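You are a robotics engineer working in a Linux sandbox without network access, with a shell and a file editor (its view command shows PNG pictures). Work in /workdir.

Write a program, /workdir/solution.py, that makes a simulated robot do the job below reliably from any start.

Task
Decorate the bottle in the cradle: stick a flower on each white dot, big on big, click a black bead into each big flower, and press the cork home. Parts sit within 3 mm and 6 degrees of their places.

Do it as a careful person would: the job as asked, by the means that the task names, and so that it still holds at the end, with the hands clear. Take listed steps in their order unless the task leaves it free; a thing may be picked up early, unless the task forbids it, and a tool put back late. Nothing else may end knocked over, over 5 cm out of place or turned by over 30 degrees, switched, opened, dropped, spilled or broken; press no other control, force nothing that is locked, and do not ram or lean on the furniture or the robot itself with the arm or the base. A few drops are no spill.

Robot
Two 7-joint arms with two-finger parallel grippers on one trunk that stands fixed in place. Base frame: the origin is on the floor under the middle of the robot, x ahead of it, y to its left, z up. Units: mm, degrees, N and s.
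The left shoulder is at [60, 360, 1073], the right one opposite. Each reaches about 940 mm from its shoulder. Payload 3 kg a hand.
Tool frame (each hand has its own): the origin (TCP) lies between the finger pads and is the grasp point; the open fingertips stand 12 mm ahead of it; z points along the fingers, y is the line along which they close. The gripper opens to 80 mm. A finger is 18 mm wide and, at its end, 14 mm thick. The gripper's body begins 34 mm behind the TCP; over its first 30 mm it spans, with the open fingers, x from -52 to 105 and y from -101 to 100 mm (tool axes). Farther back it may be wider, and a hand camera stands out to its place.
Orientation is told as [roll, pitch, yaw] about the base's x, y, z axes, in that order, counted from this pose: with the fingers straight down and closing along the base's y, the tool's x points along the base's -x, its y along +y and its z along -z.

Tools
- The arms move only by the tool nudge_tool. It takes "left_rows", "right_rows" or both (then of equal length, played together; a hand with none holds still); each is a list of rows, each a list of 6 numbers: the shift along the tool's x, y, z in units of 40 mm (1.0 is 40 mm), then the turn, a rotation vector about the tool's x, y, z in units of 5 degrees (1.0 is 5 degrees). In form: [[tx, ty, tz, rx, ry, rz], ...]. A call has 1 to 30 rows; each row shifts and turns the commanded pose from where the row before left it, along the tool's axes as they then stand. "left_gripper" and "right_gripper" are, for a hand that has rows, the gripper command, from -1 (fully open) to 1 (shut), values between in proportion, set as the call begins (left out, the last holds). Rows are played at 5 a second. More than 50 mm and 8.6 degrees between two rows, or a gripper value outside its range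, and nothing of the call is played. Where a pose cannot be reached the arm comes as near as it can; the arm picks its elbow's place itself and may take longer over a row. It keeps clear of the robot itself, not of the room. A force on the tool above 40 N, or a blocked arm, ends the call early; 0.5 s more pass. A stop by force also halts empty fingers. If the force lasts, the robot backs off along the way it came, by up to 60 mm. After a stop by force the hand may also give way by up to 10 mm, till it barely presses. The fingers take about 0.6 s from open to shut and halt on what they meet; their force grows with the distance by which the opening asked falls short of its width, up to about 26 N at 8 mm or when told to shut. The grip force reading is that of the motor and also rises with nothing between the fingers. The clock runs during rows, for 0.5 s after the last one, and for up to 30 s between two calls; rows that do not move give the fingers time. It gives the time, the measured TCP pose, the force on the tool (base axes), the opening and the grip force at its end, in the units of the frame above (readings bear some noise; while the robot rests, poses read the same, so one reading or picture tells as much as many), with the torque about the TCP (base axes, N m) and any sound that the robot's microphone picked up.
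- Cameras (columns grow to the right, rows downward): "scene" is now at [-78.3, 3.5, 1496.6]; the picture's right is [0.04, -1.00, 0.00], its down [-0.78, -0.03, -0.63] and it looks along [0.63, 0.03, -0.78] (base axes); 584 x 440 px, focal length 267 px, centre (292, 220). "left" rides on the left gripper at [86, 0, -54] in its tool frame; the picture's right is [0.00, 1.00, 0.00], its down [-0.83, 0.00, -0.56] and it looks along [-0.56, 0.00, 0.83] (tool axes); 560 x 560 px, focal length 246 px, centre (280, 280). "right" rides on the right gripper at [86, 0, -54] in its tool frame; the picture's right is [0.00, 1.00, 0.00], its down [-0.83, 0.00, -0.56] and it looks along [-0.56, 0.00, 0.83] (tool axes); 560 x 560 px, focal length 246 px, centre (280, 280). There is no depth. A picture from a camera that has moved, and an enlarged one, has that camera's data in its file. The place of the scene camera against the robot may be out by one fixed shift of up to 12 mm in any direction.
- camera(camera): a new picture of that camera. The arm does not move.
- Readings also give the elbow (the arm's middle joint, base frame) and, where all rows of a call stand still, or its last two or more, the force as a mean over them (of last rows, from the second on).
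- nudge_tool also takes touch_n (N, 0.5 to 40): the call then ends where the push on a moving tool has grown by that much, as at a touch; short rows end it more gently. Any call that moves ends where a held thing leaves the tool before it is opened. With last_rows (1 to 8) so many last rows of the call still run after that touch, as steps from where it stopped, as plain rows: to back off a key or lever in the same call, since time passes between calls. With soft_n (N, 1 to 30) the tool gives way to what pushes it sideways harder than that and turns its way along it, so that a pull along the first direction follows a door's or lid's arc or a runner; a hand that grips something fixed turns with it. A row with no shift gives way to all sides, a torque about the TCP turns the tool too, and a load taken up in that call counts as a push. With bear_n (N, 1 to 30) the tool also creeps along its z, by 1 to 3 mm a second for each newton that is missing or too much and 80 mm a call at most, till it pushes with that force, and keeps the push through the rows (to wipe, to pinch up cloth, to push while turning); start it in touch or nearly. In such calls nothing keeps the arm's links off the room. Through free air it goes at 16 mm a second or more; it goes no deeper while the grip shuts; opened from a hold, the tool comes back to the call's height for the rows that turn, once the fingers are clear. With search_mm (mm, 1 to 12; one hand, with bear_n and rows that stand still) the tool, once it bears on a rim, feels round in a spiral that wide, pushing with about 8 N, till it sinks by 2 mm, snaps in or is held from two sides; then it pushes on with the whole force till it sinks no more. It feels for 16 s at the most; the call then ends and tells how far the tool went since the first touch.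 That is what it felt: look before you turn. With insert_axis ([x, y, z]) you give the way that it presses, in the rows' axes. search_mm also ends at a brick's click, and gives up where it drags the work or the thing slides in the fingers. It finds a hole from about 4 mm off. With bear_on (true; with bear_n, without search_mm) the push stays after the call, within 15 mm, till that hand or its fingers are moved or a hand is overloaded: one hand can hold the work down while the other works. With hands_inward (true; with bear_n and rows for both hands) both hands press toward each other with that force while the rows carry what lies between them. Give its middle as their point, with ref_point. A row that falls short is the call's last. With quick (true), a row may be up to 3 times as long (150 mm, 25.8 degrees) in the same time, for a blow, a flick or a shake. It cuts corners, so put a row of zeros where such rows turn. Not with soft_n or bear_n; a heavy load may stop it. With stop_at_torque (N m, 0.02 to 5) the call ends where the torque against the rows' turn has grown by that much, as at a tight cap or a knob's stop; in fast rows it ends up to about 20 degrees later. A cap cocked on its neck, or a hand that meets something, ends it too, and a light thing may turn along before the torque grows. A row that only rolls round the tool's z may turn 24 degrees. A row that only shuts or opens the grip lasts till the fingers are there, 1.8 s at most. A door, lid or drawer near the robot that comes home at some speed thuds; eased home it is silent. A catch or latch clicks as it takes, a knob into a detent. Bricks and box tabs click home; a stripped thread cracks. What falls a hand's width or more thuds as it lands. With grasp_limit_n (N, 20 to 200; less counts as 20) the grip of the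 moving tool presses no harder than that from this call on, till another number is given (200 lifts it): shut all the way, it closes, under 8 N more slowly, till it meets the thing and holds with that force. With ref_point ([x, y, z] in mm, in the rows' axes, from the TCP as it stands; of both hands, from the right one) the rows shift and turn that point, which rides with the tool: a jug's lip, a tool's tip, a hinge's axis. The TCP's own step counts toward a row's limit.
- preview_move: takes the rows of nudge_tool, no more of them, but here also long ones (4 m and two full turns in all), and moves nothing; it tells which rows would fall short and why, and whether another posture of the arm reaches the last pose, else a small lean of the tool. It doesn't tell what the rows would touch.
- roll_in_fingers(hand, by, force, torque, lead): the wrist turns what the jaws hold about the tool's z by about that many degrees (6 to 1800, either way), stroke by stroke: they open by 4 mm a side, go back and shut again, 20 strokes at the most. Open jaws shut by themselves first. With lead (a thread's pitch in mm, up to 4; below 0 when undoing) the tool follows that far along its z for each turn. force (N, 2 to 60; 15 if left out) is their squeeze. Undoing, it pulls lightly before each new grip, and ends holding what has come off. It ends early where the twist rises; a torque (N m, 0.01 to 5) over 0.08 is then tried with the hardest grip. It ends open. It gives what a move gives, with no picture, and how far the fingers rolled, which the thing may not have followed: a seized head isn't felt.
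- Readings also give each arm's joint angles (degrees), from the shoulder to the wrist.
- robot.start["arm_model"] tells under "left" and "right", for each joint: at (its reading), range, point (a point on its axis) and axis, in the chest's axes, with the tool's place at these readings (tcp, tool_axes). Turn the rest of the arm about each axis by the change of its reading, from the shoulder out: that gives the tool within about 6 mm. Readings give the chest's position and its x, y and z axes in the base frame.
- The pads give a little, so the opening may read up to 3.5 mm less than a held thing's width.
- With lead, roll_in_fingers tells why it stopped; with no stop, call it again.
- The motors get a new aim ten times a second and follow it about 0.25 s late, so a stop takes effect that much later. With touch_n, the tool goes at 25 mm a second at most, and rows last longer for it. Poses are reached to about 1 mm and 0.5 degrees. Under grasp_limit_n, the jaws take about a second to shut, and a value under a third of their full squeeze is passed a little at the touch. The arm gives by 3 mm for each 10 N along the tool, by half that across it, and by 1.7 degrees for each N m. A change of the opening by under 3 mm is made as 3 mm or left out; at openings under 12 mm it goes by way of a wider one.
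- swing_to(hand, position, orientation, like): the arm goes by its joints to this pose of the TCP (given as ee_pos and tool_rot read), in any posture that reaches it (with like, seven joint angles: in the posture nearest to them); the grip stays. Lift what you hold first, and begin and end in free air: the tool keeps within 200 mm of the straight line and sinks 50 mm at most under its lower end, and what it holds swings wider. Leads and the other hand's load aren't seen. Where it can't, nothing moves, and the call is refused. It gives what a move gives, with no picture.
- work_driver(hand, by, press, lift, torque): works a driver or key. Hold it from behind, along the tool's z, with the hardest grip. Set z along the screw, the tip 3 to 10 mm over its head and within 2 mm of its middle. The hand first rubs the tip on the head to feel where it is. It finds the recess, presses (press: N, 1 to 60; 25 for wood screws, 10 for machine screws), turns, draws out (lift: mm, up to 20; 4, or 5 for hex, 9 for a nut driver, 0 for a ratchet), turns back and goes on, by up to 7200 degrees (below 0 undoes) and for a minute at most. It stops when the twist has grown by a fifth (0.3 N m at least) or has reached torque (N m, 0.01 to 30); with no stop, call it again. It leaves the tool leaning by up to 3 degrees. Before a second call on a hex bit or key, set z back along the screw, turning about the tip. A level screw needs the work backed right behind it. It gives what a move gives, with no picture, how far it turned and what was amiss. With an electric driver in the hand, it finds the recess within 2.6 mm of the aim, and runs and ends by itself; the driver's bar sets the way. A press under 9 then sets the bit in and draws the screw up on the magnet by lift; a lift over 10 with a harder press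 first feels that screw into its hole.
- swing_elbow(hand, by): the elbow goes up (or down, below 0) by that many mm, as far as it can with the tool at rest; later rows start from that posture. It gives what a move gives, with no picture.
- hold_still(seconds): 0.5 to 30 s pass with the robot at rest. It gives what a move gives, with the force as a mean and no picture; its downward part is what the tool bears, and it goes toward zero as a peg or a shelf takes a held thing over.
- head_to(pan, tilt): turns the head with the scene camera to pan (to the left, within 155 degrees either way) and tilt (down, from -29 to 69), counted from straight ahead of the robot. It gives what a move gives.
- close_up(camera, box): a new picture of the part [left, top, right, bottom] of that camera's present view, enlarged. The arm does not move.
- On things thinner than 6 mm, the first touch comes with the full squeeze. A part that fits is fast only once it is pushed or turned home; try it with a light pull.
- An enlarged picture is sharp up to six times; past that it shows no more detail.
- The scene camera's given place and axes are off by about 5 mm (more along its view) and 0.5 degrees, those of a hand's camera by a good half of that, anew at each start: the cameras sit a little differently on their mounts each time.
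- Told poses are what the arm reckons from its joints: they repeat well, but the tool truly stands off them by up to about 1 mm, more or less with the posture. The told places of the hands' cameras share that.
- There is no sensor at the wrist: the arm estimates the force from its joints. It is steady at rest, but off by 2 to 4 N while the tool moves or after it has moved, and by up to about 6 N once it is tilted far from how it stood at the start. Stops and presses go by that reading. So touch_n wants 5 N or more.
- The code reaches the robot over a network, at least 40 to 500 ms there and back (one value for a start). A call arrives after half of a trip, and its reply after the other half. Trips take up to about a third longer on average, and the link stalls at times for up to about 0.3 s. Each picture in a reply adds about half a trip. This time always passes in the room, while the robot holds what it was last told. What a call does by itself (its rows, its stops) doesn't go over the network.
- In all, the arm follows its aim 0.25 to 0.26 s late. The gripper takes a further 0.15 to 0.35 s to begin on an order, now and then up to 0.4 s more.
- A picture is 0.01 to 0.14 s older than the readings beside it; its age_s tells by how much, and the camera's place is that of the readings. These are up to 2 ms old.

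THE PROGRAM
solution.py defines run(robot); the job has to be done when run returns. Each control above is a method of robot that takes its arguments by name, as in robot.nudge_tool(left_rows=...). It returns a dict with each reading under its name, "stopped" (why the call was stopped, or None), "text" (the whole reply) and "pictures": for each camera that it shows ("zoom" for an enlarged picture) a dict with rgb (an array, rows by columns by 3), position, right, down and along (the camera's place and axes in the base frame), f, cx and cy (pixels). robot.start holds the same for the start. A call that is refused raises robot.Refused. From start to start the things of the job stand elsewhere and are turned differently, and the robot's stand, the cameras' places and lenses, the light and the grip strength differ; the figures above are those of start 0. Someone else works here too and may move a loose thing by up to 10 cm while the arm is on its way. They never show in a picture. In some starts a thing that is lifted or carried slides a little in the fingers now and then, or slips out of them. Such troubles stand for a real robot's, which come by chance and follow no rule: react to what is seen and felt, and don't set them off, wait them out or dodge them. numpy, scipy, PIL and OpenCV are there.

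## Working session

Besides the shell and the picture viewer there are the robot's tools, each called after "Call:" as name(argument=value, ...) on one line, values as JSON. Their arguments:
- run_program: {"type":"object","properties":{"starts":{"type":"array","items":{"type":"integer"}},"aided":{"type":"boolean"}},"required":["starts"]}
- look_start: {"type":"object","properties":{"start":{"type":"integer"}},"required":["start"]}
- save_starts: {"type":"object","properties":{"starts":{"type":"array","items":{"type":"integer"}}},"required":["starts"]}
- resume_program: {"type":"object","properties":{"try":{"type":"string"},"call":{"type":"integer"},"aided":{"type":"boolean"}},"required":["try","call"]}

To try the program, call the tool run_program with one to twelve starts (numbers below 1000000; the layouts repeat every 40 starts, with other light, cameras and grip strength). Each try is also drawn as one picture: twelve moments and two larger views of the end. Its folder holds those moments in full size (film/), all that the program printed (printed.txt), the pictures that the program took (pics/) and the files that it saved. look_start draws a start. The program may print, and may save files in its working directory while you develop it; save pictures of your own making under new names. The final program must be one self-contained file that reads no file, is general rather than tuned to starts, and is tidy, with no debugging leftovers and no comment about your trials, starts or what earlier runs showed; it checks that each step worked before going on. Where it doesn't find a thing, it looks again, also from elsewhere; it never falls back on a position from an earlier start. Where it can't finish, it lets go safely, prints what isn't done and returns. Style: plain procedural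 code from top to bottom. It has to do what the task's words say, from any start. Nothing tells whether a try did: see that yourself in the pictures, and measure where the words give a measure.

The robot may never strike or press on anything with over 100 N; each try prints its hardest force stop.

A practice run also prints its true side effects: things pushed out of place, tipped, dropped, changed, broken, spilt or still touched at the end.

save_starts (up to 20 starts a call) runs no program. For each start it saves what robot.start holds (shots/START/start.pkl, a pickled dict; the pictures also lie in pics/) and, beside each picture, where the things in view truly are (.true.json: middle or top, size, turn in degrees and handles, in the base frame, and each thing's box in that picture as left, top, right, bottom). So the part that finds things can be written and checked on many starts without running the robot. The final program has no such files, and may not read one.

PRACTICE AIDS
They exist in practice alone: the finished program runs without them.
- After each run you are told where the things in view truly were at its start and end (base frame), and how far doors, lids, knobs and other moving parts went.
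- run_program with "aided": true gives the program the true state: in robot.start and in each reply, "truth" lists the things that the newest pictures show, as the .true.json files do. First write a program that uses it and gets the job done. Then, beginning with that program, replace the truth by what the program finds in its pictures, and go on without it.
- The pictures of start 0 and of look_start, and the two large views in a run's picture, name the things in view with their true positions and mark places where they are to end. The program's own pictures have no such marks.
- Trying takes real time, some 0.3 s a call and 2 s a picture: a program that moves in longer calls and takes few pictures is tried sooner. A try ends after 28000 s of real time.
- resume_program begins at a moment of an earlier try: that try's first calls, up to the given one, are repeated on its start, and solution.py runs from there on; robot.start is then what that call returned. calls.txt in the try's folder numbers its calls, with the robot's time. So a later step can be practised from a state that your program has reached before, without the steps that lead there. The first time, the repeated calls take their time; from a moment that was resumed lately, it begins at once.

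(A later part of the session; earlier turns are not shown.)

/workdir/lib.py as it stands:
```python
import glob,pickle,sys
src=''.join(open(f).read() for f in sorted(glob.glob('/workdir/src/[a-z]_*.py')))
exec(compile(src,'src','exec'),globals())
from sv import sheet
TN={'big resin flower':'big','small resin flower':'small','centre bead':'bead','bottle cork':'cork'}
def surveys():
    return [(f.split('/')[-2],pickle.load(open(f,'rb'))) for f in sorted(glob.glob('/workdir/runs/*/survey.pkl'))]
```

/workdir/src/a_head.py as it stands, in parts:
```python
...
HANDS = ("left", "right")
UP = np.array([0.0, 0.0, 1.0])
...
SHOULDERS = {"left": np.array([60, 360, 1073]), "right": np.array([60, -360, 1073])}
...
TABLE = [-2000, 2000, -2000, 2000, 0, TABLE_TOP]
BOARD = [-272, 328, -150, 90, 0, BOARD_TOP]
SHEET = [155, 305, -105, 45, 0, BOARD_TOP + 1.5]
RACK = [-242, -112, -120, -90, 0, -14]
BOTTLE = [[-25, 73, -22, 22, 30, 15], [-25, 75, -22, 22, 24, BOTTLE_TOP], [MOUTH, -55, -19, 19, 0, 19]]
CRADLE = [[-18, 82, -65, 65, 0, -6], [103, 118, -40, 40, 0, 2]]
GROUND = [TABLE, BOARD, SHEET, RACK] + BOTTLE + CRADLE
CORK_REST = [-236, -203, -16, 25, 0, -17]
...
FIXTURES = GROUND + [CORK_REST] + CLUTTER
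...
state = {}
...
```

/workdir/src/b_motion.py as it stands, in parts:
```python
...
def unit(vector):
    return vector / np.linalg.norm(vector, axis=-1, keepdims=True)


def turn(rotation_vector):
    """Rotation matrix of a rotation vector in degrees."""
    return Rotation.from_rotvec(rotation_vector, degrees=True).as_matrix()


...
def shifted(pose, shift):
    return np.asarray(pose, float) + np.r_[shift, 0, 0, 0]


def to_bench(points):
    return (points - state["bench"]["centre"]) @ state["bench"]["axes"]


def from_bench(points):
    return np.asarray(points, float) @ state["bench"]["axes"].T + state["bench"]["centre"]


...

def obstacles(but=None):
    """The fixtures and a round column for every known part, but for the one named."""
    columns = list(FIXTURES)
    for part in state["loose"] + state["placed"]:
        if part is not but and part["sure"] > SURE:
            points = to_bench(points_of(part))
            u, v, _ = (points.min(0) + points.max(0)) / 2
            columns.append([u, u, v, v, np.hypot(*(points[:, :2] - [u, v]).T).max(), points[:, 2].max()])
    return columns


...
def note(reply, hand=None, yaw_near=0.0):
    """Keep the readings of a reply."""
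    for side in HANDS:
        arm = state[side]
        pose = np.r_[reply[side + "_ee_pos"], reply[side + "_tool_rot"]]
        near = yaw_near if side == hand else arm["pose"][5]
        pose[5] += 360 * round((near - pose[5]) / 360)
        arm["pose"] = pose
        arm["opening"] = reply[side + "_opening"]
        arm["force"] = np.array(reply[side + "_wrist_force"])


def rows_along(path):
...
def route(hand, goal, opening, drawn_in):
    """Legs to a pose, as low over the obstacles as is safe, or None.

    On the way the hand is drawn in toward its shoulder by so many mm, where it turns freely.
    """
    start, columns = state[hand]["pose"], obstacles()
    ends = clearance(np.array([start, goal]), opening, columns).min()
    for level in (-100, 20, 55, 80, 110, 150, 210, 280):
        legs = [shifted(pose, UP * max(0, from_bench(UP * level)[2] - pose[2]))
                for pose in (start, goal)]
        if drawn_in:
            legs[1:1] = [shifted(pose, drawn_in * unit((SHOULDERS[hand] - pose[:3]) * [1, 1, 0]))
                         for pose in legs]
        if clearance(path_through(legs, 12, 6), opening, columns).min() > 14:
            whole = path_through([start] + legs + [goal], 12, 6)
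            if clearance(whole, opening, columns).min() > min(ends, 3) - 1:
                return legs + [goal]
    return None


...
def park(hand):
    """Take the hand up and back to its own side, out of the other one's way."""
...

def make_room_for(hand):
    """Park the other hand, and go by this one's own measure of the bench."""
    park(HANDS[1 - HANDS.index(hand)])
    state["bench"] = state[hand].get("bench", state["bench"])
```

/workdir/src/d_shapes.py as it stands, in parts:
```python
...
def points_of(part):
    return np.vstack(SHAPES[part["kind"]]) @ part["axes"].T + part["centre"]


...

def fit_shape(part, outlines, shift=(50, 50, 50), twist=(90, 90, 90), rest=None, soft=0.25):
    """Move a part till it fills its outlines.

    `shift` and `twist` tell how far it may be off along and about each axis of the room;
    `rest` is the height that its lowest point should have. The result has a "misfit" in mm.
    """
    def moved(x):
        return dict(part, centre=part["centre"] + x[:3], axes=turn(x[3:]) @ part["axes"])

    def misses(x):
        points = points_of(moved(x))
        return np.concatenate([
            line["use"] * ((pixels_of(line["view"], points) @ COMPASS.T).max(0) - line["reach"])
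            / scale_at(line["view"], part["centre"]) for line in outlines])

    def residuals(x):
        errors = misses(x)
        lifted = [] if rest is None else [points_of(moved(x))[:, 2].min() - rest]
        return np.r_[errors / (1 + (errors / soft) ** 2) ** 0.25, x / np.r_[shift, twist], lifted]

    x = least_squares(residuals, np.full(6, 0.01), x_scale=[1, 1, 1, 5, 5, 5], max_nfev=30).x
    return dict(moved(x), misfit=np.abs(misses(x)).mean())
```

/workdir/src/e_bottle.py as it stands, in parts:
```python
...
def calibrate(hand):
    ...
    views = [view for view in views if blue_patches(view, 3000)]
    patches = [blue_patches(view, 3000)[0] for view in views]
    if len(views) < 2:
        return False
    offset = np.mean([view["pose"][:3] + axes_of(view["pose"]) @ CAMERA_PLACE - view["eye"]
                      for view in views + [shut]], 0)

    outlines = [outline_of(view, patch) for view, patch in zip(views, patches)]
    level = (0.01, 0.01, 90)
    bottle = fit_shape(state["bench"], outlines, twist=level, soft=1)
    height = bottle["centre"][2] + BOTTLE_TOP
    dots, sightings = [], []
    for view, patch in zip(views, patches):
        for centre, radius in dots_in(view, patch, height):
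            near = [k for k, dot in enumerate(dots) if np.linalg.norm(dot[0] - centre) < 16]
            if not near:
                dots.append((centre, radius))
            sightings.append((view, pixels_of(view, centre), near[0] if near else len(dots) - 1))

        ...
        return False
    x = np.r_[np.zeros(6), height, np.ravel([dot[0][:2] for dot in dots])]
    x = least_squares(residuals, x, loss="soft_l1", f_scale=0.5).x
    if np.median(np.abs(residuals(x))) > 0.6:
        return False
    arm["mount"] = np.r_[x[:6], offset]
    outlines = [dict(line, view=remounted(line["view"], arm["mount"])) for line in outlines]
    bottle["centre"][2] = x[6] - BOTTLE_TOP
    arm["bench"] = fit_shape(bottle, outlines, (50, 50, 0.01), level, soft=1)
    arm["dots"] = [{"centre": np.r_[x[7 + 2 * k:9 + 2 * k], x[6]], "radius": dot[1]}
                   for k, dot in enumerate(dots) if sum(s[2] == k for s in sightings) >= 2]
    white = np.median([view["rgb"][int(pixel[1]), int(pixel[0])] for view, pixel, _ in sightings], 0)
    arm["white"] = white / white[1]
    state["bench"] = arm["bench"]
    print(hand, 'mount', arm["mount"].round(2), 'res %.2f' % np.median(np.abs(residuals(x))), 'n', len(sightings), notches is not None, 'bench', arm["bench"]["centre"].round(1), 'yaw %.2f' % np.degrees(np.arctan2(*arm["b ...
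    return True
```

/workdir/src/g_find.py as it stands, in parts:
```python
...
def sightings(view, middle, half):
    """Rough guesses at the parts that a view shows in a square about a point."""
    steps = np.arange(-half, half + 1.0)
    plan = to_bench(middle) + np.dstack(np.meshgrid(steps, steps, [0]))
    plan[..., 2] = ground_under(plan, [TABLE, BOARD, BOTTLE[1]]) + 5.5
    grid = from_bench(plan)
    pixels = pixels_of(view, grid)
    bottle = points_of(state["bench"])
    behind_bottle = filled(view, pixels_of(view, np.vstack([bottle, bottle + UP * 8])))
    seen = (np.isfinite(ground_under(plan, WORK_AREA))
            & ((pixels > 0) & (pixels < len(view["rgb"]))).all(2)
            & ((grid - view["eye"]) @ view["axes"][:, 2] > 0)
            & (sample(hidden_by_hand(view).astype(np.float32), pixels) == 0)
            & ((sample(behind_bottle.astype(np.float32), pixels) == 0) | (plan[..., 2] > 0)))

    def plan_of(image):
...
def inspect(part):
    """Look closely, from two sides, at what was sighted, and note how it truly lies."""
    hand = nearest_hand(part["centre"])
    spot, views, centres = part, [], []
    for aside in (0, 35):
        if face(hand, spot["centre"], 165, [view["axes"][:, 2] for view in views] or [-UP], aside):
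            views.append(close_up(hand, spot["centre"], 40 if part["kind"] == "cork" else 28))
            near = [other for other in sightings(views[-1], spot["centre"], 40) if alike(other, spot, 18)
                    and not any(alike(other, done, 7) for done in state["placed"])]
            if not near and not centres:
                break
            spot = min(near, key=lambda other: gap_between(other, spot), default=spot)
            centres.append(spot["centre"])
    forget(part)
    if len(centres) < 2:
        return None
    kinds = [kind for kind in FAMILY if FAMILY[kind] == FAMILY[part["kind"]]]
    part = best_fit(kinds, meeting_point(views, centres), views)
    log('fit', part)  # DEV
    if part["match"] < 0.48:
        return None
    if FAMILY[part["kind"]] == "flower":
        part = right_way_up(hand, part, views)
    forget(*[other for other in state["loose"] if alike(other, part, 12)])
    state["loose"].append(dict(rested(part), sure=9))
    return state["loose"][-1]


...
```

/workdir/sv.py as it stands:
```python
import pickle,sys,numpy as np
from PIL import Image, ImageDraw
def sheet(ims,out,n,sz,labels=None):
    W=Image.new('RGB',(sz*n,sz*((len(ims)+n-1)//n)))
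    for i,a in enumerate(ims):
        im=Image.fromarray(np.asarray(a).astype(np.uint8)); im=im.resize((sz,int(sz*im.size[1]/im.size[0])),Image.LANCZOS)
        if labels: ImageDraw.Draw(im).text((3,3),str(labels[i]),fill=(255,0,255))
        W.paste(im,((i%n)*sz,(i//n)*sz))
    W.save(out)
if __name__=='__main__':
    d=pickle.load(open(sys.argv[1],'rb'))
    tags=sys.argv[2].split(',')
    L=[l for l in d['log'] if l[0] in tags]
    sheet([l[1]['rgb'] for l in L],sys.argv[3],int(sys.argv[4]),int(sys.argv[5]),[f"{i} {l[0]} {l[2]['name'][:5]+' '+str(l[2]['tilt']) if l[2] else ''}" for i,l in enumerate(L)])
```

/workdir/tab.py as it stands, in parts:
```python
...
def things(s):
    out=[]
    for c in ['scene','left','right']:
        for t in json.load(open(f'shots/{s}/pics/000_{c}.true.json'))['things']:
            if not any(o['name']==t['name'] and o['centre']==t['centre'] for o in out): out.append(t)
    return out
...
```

View /tmp/m.png

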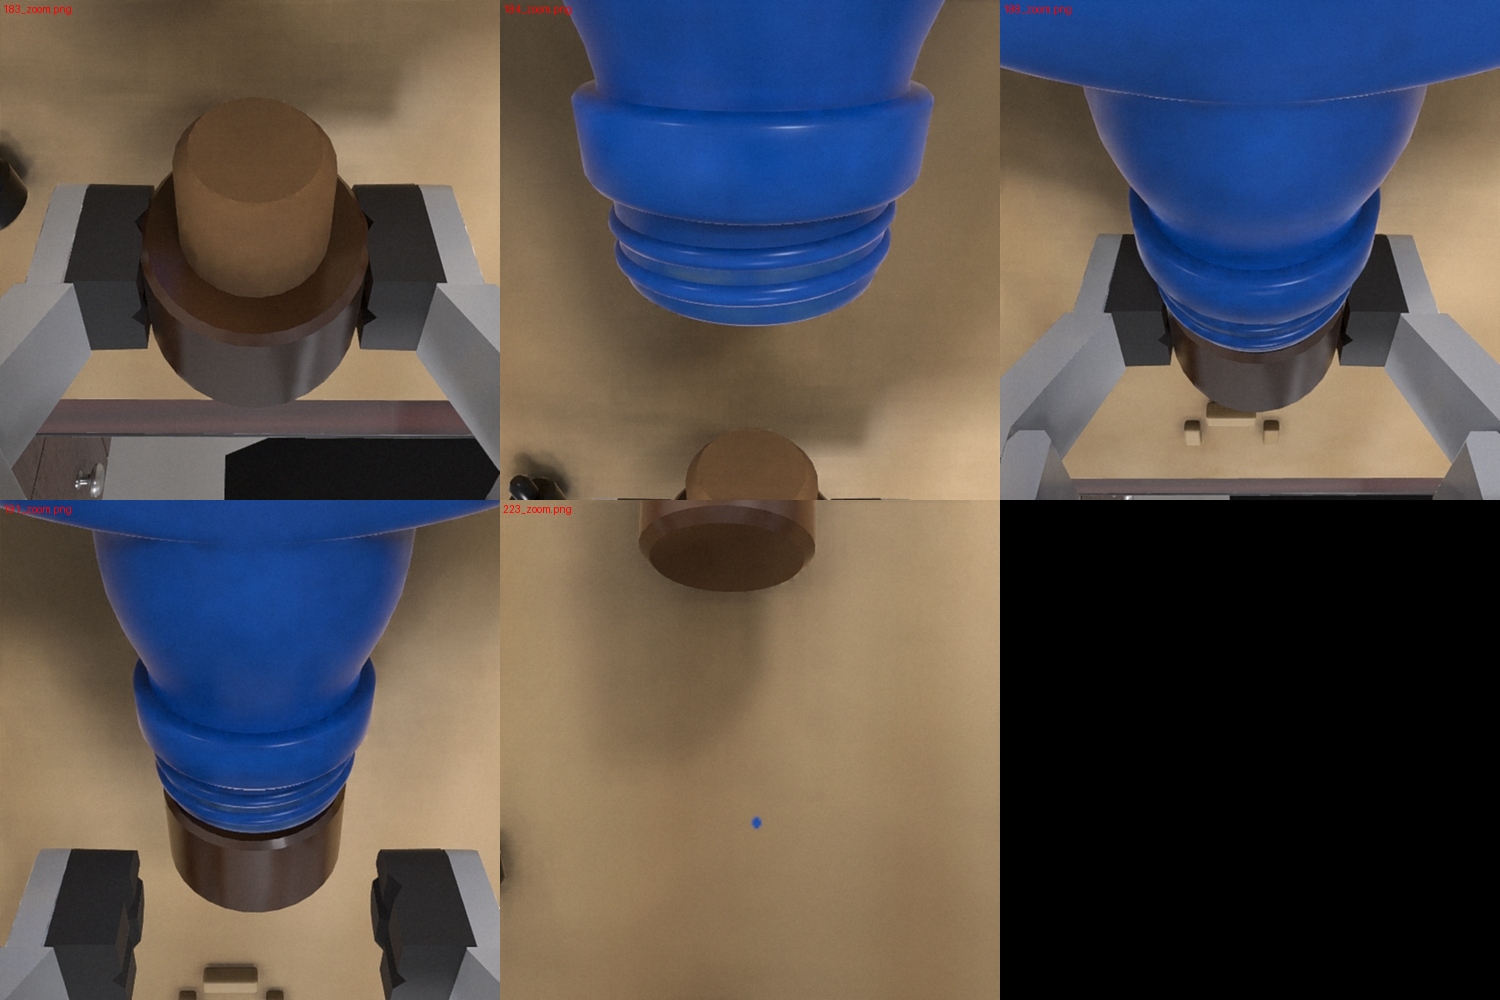

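View /workdir/runs/017_start0/film.png

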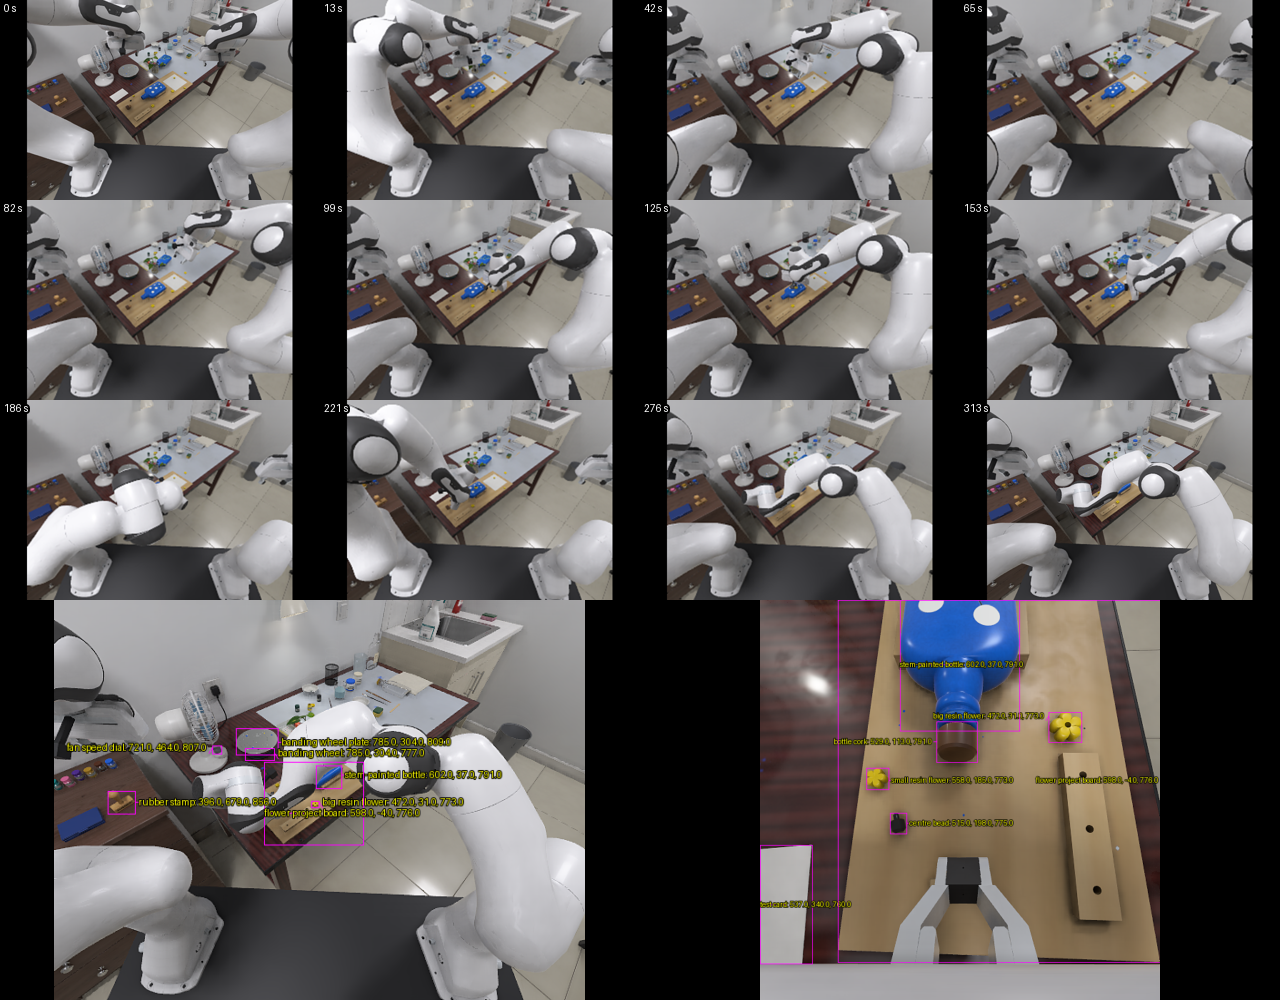

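```bash
cd /workdir; cat tab.py; cat > t16.py <<'E'
from lib import *
from tab import things
for s in range(40):
    T=things(s)
    bo=[t for t in T if t['name']=='stem-painted bottle']; bd=[t for t in T if t['name']=='flower project board']
    if bo and bd:
        A=turn(UP*bd[0]['yaw']); 
        print(s,bo[0]['centre'],bd[0]['yaw'],'dyaw %.0f'%((bo[0]['yaw']-90-bd[0]['yaw']+180)%360-180),((np.array(bo[0]['centre'])-bd[0]['centre'])@A).round(1), end=' | ')
        print([(TN[t['name']],((np.array(t['centre'])-bd[0]['centre'])@A+[27.5,-30,-15]).round().astype(int).tolist(),t['tilt']) for t in T if t['name'] in TN and (t['centre'][2]<771.5 or t['tilt'] not in (0,90))])
    else: print(s,'--')
E
python3 t16.py; ls runs
```

```text
import json,pickle,glob,numpy as np
def things(s):
    out=[]
    for c in ['scene','left','right']:
        for t in json.load(open(f'shots/{s}/pics/000_{c}.true.json'))['things']:
            if not any(o['name']==t['name'] and o['centre']==t['centre'] for o in out): out.append(t)
    return out
if __name__=='__main__':
  for s in range(40):
    T=things(s)
    d=pickle.load(open(f'shots/{s}/start.pkl','rb'))
    b=[t for t in T if t['name']=='flower project board']
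    bo=[t for t in T if t['name']=='stem-painted bottle']
    print('---',s,'L',d['left_ee_pos'],'R',d['right_ee_pos'],'head',d['head pan, tilt'],'f',[d['pictures'][c]['f'] for c in ['scene','left','right']], 'chest',d['chest position'])
    print('  board',[(t['centre'],t['yaw'],t['size']) for t in b],'bottle',[(t['centre'],t['yaw'],t['size'],t['tilt']) for t in bo])
    for n in ['big resin flower','small resin flower','centre bead','bottle cork']:
        print('   ',n[:8],[(tuple(int(v) for v in t['centre']),int(t['yaw']),t['tilt']) for t in T if t['name']==n])
0 [560.0, 76.0, 791.0] -45.0 dyaw 0 [-27.6  29.   15. ] | [('big', [396, -9, -27], 0)]
1 --
2 --
3 [666.0, -30.0, 791.0] -45.0 dyaw 0 [-27.6  29.   15. ] | [('small', [51, -159, -27], 0)]
4 [631.0, 5.0, 791.0] -45.0 dyaw 0 [-26.9  29.7  15. ] | [('big', [141, -18, -17], 3), ('big', [379, 2, -27], 0), ('big', [213, -112, -17], 3), ('small', [153, -173, -27], 180), ('bead', [200, -170, -25], 90)]
5 --
6 [560.0, 5.0, 791.0] -45.0 dyaw 0 [-27.6  29.   15. ] | [('big', [153, -107, -16], 5), ('small', [363, -23, -27], 0)]
7 --
8 [525.0, 41.0, 791.0] -45.0 dyaw 0 [-27.6  30.4  15. ] | [('big', [143, 4, -17], 3), ('small', [363, 20, -27], 0), ('small', [368, -143, -27], 0)]
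9 [560.0, 147.0, 791.0] -45.0 dyaw 0 [-28.3  29.7  15. ] | [('big', [332, -91, -20], 38)]
10 [596.0, 111.0, 791.0] -45.0 dyaw 0 [-26.9  29.7  15. ] | [('big', [61, -156, -20], 34), ('small', [368, -58, -27], 0)]
11 --
12 [666.0, -30.0, 791.0] -45.0 dyaw 0 [-27.6  29.   15. ] | [('big', [186, -154, -20], 37), ('small', [364, -84, -27], 0), ('small', [274, -113, -17], 4)]
13 --
14 --
15 --
16 [750.0, -43.0, 791.0] -90.0 dyaw 0 [-27.  30.  15.] | [('big', [166, -116, -17], 3), ('big', [342, -20, -22], 21), ('small', [398, 55, -27], 0)]
17 --
18 --
19 --
20 [560.0, 6.0, 791.0] -45.0 dyaw 0 [-28.3  29.7  15. ] | [('small', [401, -70, -27], 0), ('bead', [25, -172, -25], 90)]
21 --
22 [560.0, 76.0, 791.0] -45.0 dyaw 0 [-27.6  29.   15. ] | [('big', [277, -110, -17], 4), ('small', [380, -96, -27], 0), ('small', [-74, -164, -27], 0)]
23 [550.0, 57.0, 791.0] -90.0 dyaw 0 [-27.  30.  15.] | [('big', [274, -105, -16], 5)]
24 [700.0, 207.0, 791.0] -90.0 dyaw 0 [-27.  30.  15.] | [('big', [362, -67, -27], 0), ('big', [166, -117, -17], 3), ('small', [410, 12, -27], 0), ('bead', [-23, -157, -23], 135)]
25 [596.0, -30.0, 791.0] -45.0 dyaw 0 [-26.9  29.7  15. ] | [('big', [71, -160, -22], 24), ('big', [375, -37, -27], 0), ('small', [269, 50, -17], 5), ('bead', [-211, -168, -23], 135)]
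26 [631.0, -65.0, 791.0] -45.0 dyaw 0 [-27.6  30.4  15. ] | [('big', [283, -111, -17], 3), ('small', [148, -21, -17], 6)]
27 [700.0, 7.0, 791.0] -90.0 dyaw 0 [-27.  30.  15.] | [('big', [342, -20, -22], 21), ('big', [174, -111, -17], 4), ('small', [293, -166, -27], 0)]
28 [631.0, 6.0, 791.0] -45.0 dyaw 0 [-27.6  30.4  15. ] | [('big', [332, -89, -19], 40), ('bead', [-282, 35, -25], 90)]
29 [631.0, 76.0, 791.0] -45.0 dyaw 0 [-26.9  29.7  15. ] | [('small', [342, -141, -23], 90), ('bead', [-144, -168, -25], 90)]
30 [560.0, 76.0, 791.0] -45.0 dyaw 0 [-27.6  29.   15. ] | [('big', [240, -106, -16], 5), ('small', [152, 48, -17], 6), ('bead', [65, -162, -25], 90), ('bead', [182, -171, -25], 90)]
31 [850.0, 57.0, 791.0] -90.0 dyaw 0 [-27.  30.  15.] | [('big', [374, -13, -27], 0), ('big', [316, -155, -20], 33), ('small', [146, -2, -17], 5), ('small', [16, -165, -27], 0), ('bead', [-131, -164, -25], 90), ('bead', [-280, -57, -25], 90)]
32 [560.0, 5.0, 791.0] -45.0 dyaw 0 [-27.6  29.   15. ] | [('big', [148, -63, -17], 4), ('small', [336, -112, -22], 37), ('bead', [-63, -167, -25], 90)]
33 --
34 --
35 [700.0, 7.0, 791.0] -90.0 dyaw 0 [-27.  30.  15.] | [('big', [160, -107, -16], 5), ('small', [404, 47, -27], 0)]
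36 [600.0, 7.0, 791.0] -90.0 dyaw 0 [-27.  30.  15.] | [('big', [-3, -154, -20], 38)]
37 [631.0, -65.0, 791.0] -45.0 dyaw 0 [-27.6  30.4  15. ] | [('big', [255, -167, -27], 0), ('big', [343, -102, -27], 0), ('bead', [-215, -162, -23], 135)]
38 [525.0, 112.0, 791.0] -45.0 dyaw 0 [-27.6  30.4  15. ] | [('big', [331, -41, -19], 42)]
39 [800.0, -93.0, 791.0] -90.0 dyaw 0 [-27.  30.  15.] | [('big', [37, -154, -19], 38), ('small', [204, -109, -17], 6)]
002_start1
004_start0
005_start0
006_start0
007_start7
008_start0
008_start1
008_start6
009_start0
010_start0
011_start0
012_start0
013_start31
013_start4
014_start13
014_start15
014_start24
014_start31
015_start0
016_start0
017_start0
```

```bash
cd /workdir; cp -r src src_v1; python3 - <<'E'
import re
def sub(f,a,b,n=1):
    s=open(f).read(); assert s.count(a)>=1,(f,a); s=s.replace(a,b) if n==0 else s.replace(a,b,n); open(f,'w').write(s)

# head
sub('src/a_head.py','CRADLE = [[-18, 82, -65, 65, 0, -6], [103, 118, -40, 40, 0, 2]]\nGROUND = [TABLE, BOARD, SHEET, RACK] + BOTTLE + CRADLE',
 'CRADLE = [-18, 82, -65, 65, 0, -6]\nEND_STOP = [103, 118, -40, 40, 0, 2]\nGROUND = [TABLE, BOARD, SHEET, RACK, CRADLE, END_STOP] + BOTTLE')

# motion
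sub('src/b_motion.py','''def obstacles(but=None):
    """The fixtures and a round column for every known part, but for the one named."""
    columns = list(FIXTURES)
    for part in state["loose"] + state["placed"]:
''','''def fitted():
    """The parts that are in their seats."""
    return [seat["part"] for seat in state["seats"] if seat["part"]]


def obstacles(but=None):
    """The fixtures and a round column for every known part, but for the one named."""
    columns = list(FIXTURES)
    for part in state["loose"] + fitted():
''')
sub('src/b_motion.py','''        arm["force"] = np.array(reply[side + "_wrist_force"])
''','''        arm["force"] = np.array(reply[side + "_wrist_force"])
    state["snapped"] |= "snap" in str(reply.get("heard"))
''')
sub('src/b_motion.py','''    On the way the hand is drawn in toward its shoulder by so many mm, where it turns freely.
''','''    On the way the hand is drawn in toward its shoulder by so many mm, where it turns freely;
    a hand that holds a part stays over the table.
''')
sub('src/b_motion.py','''            legs[1:1] = [shifted(pose, drawn_in * unit((SHOULDERS[hand] - pose[:3]) * [1, 1, 0]))
                         for pose in legs]
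''','''            ways = [shifted(pose, drawn_in * unit((SHOULDERS[hand] - pose[:3]) * [1, 1, 0]))
                    for pose in legs]
            if state[hand]["held"]:
                ways = [np.r_[from_bench(np.maximum(to_bench(way[:3]), [-260, -135, -99])), way[3:]]
                        for way in ways]
            legs[1:1] = ways
''')
sub('src/b_motion.py','''def make_room_for(hand):
    """Park the other hand, and go by this one's own measure of the bench."""
    park(HANDS[1 - HANDS.index(hand)])
    state["bench"] = state[hand].get("bench", state["bench"])
''','''def other_hand(hand):
    return HANDS[1 - HANDS.index(hand)]


def follow(bottle):
    """Carry the seats and the parts in them along to where the bottle now lies."""
    old, state["bottle"] = state["bottle"], bottle
    change = bottle["axes"] @ old["axes"].T
    for thing in state["seats"] + fitted():
        thing["centre"] = bottle["centre"] + change @ (thing["centre"] - old["centre"])
        thing["axes"] = change @ thing["axes"]


def make_room_for(hand):
    """Park the other hand, and go by this one's own measure of the bench."""
    park(other_hand(hand))
    own = state[hand].get("bench", state["bench"])
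    follow(dict(state["bottle"], centre=state["bottle"]["centre"] + own["centre"] - state["bench"]["centre"]))
    state["bench"] = own
''')

# shapes
sub('src/d_shapes.py','twist=(90, 90, 90), rest=None, soft=0.25)','twist=(0.01, 0.01, 90), soft=1)')
sub('src/d_shapes.py','''about each axis of the room;
    `rest` is the height that its lowest point should have. The result has a "misfit" in mm.''','''about each axis of the room.
    The result has a "misfit" in mm.''')
sub('src/d_shapes.py','''        lifted = [] if rest is None else [points_of(moved(x))[:, 2].min() - rest]
''','')
sub('src/d_shapes.py','x / np.r_[shift, twist], lifted]','x / np.r_[shift, twist]]')

# bottle
sub('src/e_bottle.py','''    level = (0.01, 0.01, 90)
    bottle = fit_shape(state["bench"], outlines, twist=level, soft=1)
''','''    bottle = fit_shape(state["bench"], outlines)
''')
sub('src/e_bottle.py','''    arm["bench"] = fit_shape(bottle, outlines, (50, 50, 0.01), level, soft=1)
''','''    bottle = fit_shape(bottle, outlines, (50, 50, 0.01))
    print(hand, 'misfit', bottle["misfit"])  # DEV
    if bottle["misfit"] > 1.5:
        return False
    state["bench"] = state["bottle"] = arm["bench"] = bottle
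''')
sub('src/e_bottle.py','''    state["bench"] = arm["bench"]
    print(hand, 'mount\'''','''    print(hand, 'mount\'''')
sub('src/g_find.py','state["loose"] + state["placed"]','state["loose"] + fitted()')
sub('src/g_find.py','for done in state["placed"]','for done in fitted()')
sub('src/g_find.py','bottle = points_of(state["bench"])','bottle = points_of(state["bottle"])')
E
grep -n '"axis"\|placed' src/*.py | grep -v j_job; grep -n "misfit" runs/01[3-7]*/printed.txt | cut -c1-220
```

```text
src/b_motion.py:73:    for k, (point, axis) in enumerate(zip(model["point"], model["axis"])):
src/h_plan.py:111:    centre = seat["centre"] + seat["axis"] * (SHOULDER[kind] + short)
src/h_plan.py:112:    poses = poses_about(centre, seat["axis"], held["centre"], pointing)
src/i_act.py:116:    tool = Rotation.align_vectors([seat["axis"]], [tool @ pointing])[0].as_matrix() @ tool
src/i_act.py:120:    return pose_with(seat["centre"] + seat["axis"] * height, held["centre"], *angles)
src/i_act.py:127:        over = shifted(poses[k], seat["axis"] * 22)
src/i_act.py:129:        hover = shifted(over, aside if seat["axis"][2] > 0.5 else 25 * seat["axis"] + 6 * UP)
runs/013_start31/printed.txt:2:left mount [-2.56 -2.39  6.73  0.15  0.12  0.05  0.46  0.25  0.09] res 0.09 n 18 True bench [850.1  57.6 791.2] yaw -89.98 misfit 0.91
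runs/013_start31/printed.txt:3:right mount [-2.54 -2.49  0.3  -0.05  0.11 -0.09 -0.7  -0.16  1.14] res 0.10 n 24 True bench [849.8  55.4 797.5] yaw -90.44 misfit 2.60
runs/013_start4/printed.txt:2:left mount [-0.13  0.49  1.41  0.05  0.07 -0.02  0.16  0.29  0.07] res 0.05 n 17 True bench [630.6   5.6 790.8] yaw -45.09 misfit 0.62
runs/013_start4/printed.txt:3:right mount [-4.28 -1.21 -0.47  0.37  0.13  0.08 -0.72 -0.27  1.53] res 0.09 n 18 True bench [630.4   5.8 790.3] yaw -45.08 misfit 0.72
runs/014_start13/printed.txt:2:left mount [-1.76 -0.38 -4.43 -0.07  0.23  0.14 -0.38 -0.14 -0.06] res 0.11 n 19 True bench [595.8 112.6 790.7] yaw -45.01 misfit 0.50
runs/014_start13/printed.txt:3:right mount [ 0.81 -3.36  1.42 -0.07  0.01  0.11  0.78 -0.22  1.34] res 0.07 n 16 True bench [596.3 112.2 791.5] yaw -45.26 misfit 0.68
runs/014_start15/printed.txt:2:left mount [-2.27 -2.94  6.22 -0.1   0.17 -0.08 -0.26 -0.01  0.02] res 0.10 n 17 True bench [524.3  41.9 791.2] yaw -45.23 misfit 0.68
runs/014_start15/printed.txt:3:right mount [ 2.39 -1.01  5.12  0.1  -0.19 -0.04  0.52 -0.41  1.14] res 0.11 n 22 True bench [525.1  41.3 791.5] yaw -45.13 misfit 0.82
runs/014_start24/printed.txt:2:left mount [ 0.62  1.79 -5.62 -0.09 -0.13  0.19  0.16 -0.45 -0.06] res 0.09 n 20 True bench [700.2 207.7 791.4] yaw -89.80 misfit 0.66
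runs/014_start24/printed.txt:3:right mount [-0.55 -1.12  5.45  0.08 -0.07  0.03  0.11  0.65  0.9 ] res 0.05 n 24 True bench [699.8 209.5 788.8] yaw -89.88 misfit 0.97
runs/014_start31/printed.txt:2:left mount [-2.46 -2.78  6.56 -0.02  0.08 -0.    0.48  0.21  0.03] res 0.10 n 16 True bench [850.2  57.5 791.8] yaw -89.91 misfit 0.86
runs/014_start31/printed.txt:3:right mount [-2.01 -1.8  -0.45  0.25 -0.11 -0.12 -0.99 -0.31  1.15] res 0.06 n 24 True bench [851.5  54.6 777.3] yaw -89.86 misfit 4.94
runs/015_start0/printed.txt:1:left mount [ 0.82  2.29  6.37  0.22  0.11  0.04  0.28  0.09 -0.17] res 0.07 n 22 True bench [560.2  76.1 790.4] yaw -44.93 misfit 0.59
runs/015_start0/printed.txt:2:right mount [-1.05 -2.02  1.55  0.39 -0.18 -0.13 -1.03  0.35  1.36] res 0.11 n 19 True bench [559.9  76.4 790.3] yaw -44.96 misfit 0.99
runs/016_start0/printed.txt:1:left mount [ 0.68  2.19  6.82  0.1   0.16 -0.04  0.19  0.2   0.18] res 0.08 n 19 True bench [560.1  76.3 791.7] yaw -44.74 misfit 0.48
runs/016_start0/printed.txt:2:right mount [-1.33 -1.84  1.82  0.34 -0.11 -0.13 -0.89  0.28  1.5 ] res 0.10 n 20 True bench [560.   76.3 791.3] yaw -44.94 misfit 0.83
runs/017_start0/printed.txt:1:left mount [0.84 2.28 6.69 0.15 0.11 0.03 0.2  0.17 0.12] res 0.09 n 21 True bench [560.   76.3 791.3] yaw -44.87 misfit 0.47
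runs/017_start0/printed.txt:2:right mount [-1.6  -1.68  1.83  0.36 -0.   -0.02 -1.16  0.33  1.52] res 0.08 n 19 True bench [559.7  76.5 791. ] yaw -44.96 misfit 0.88
```

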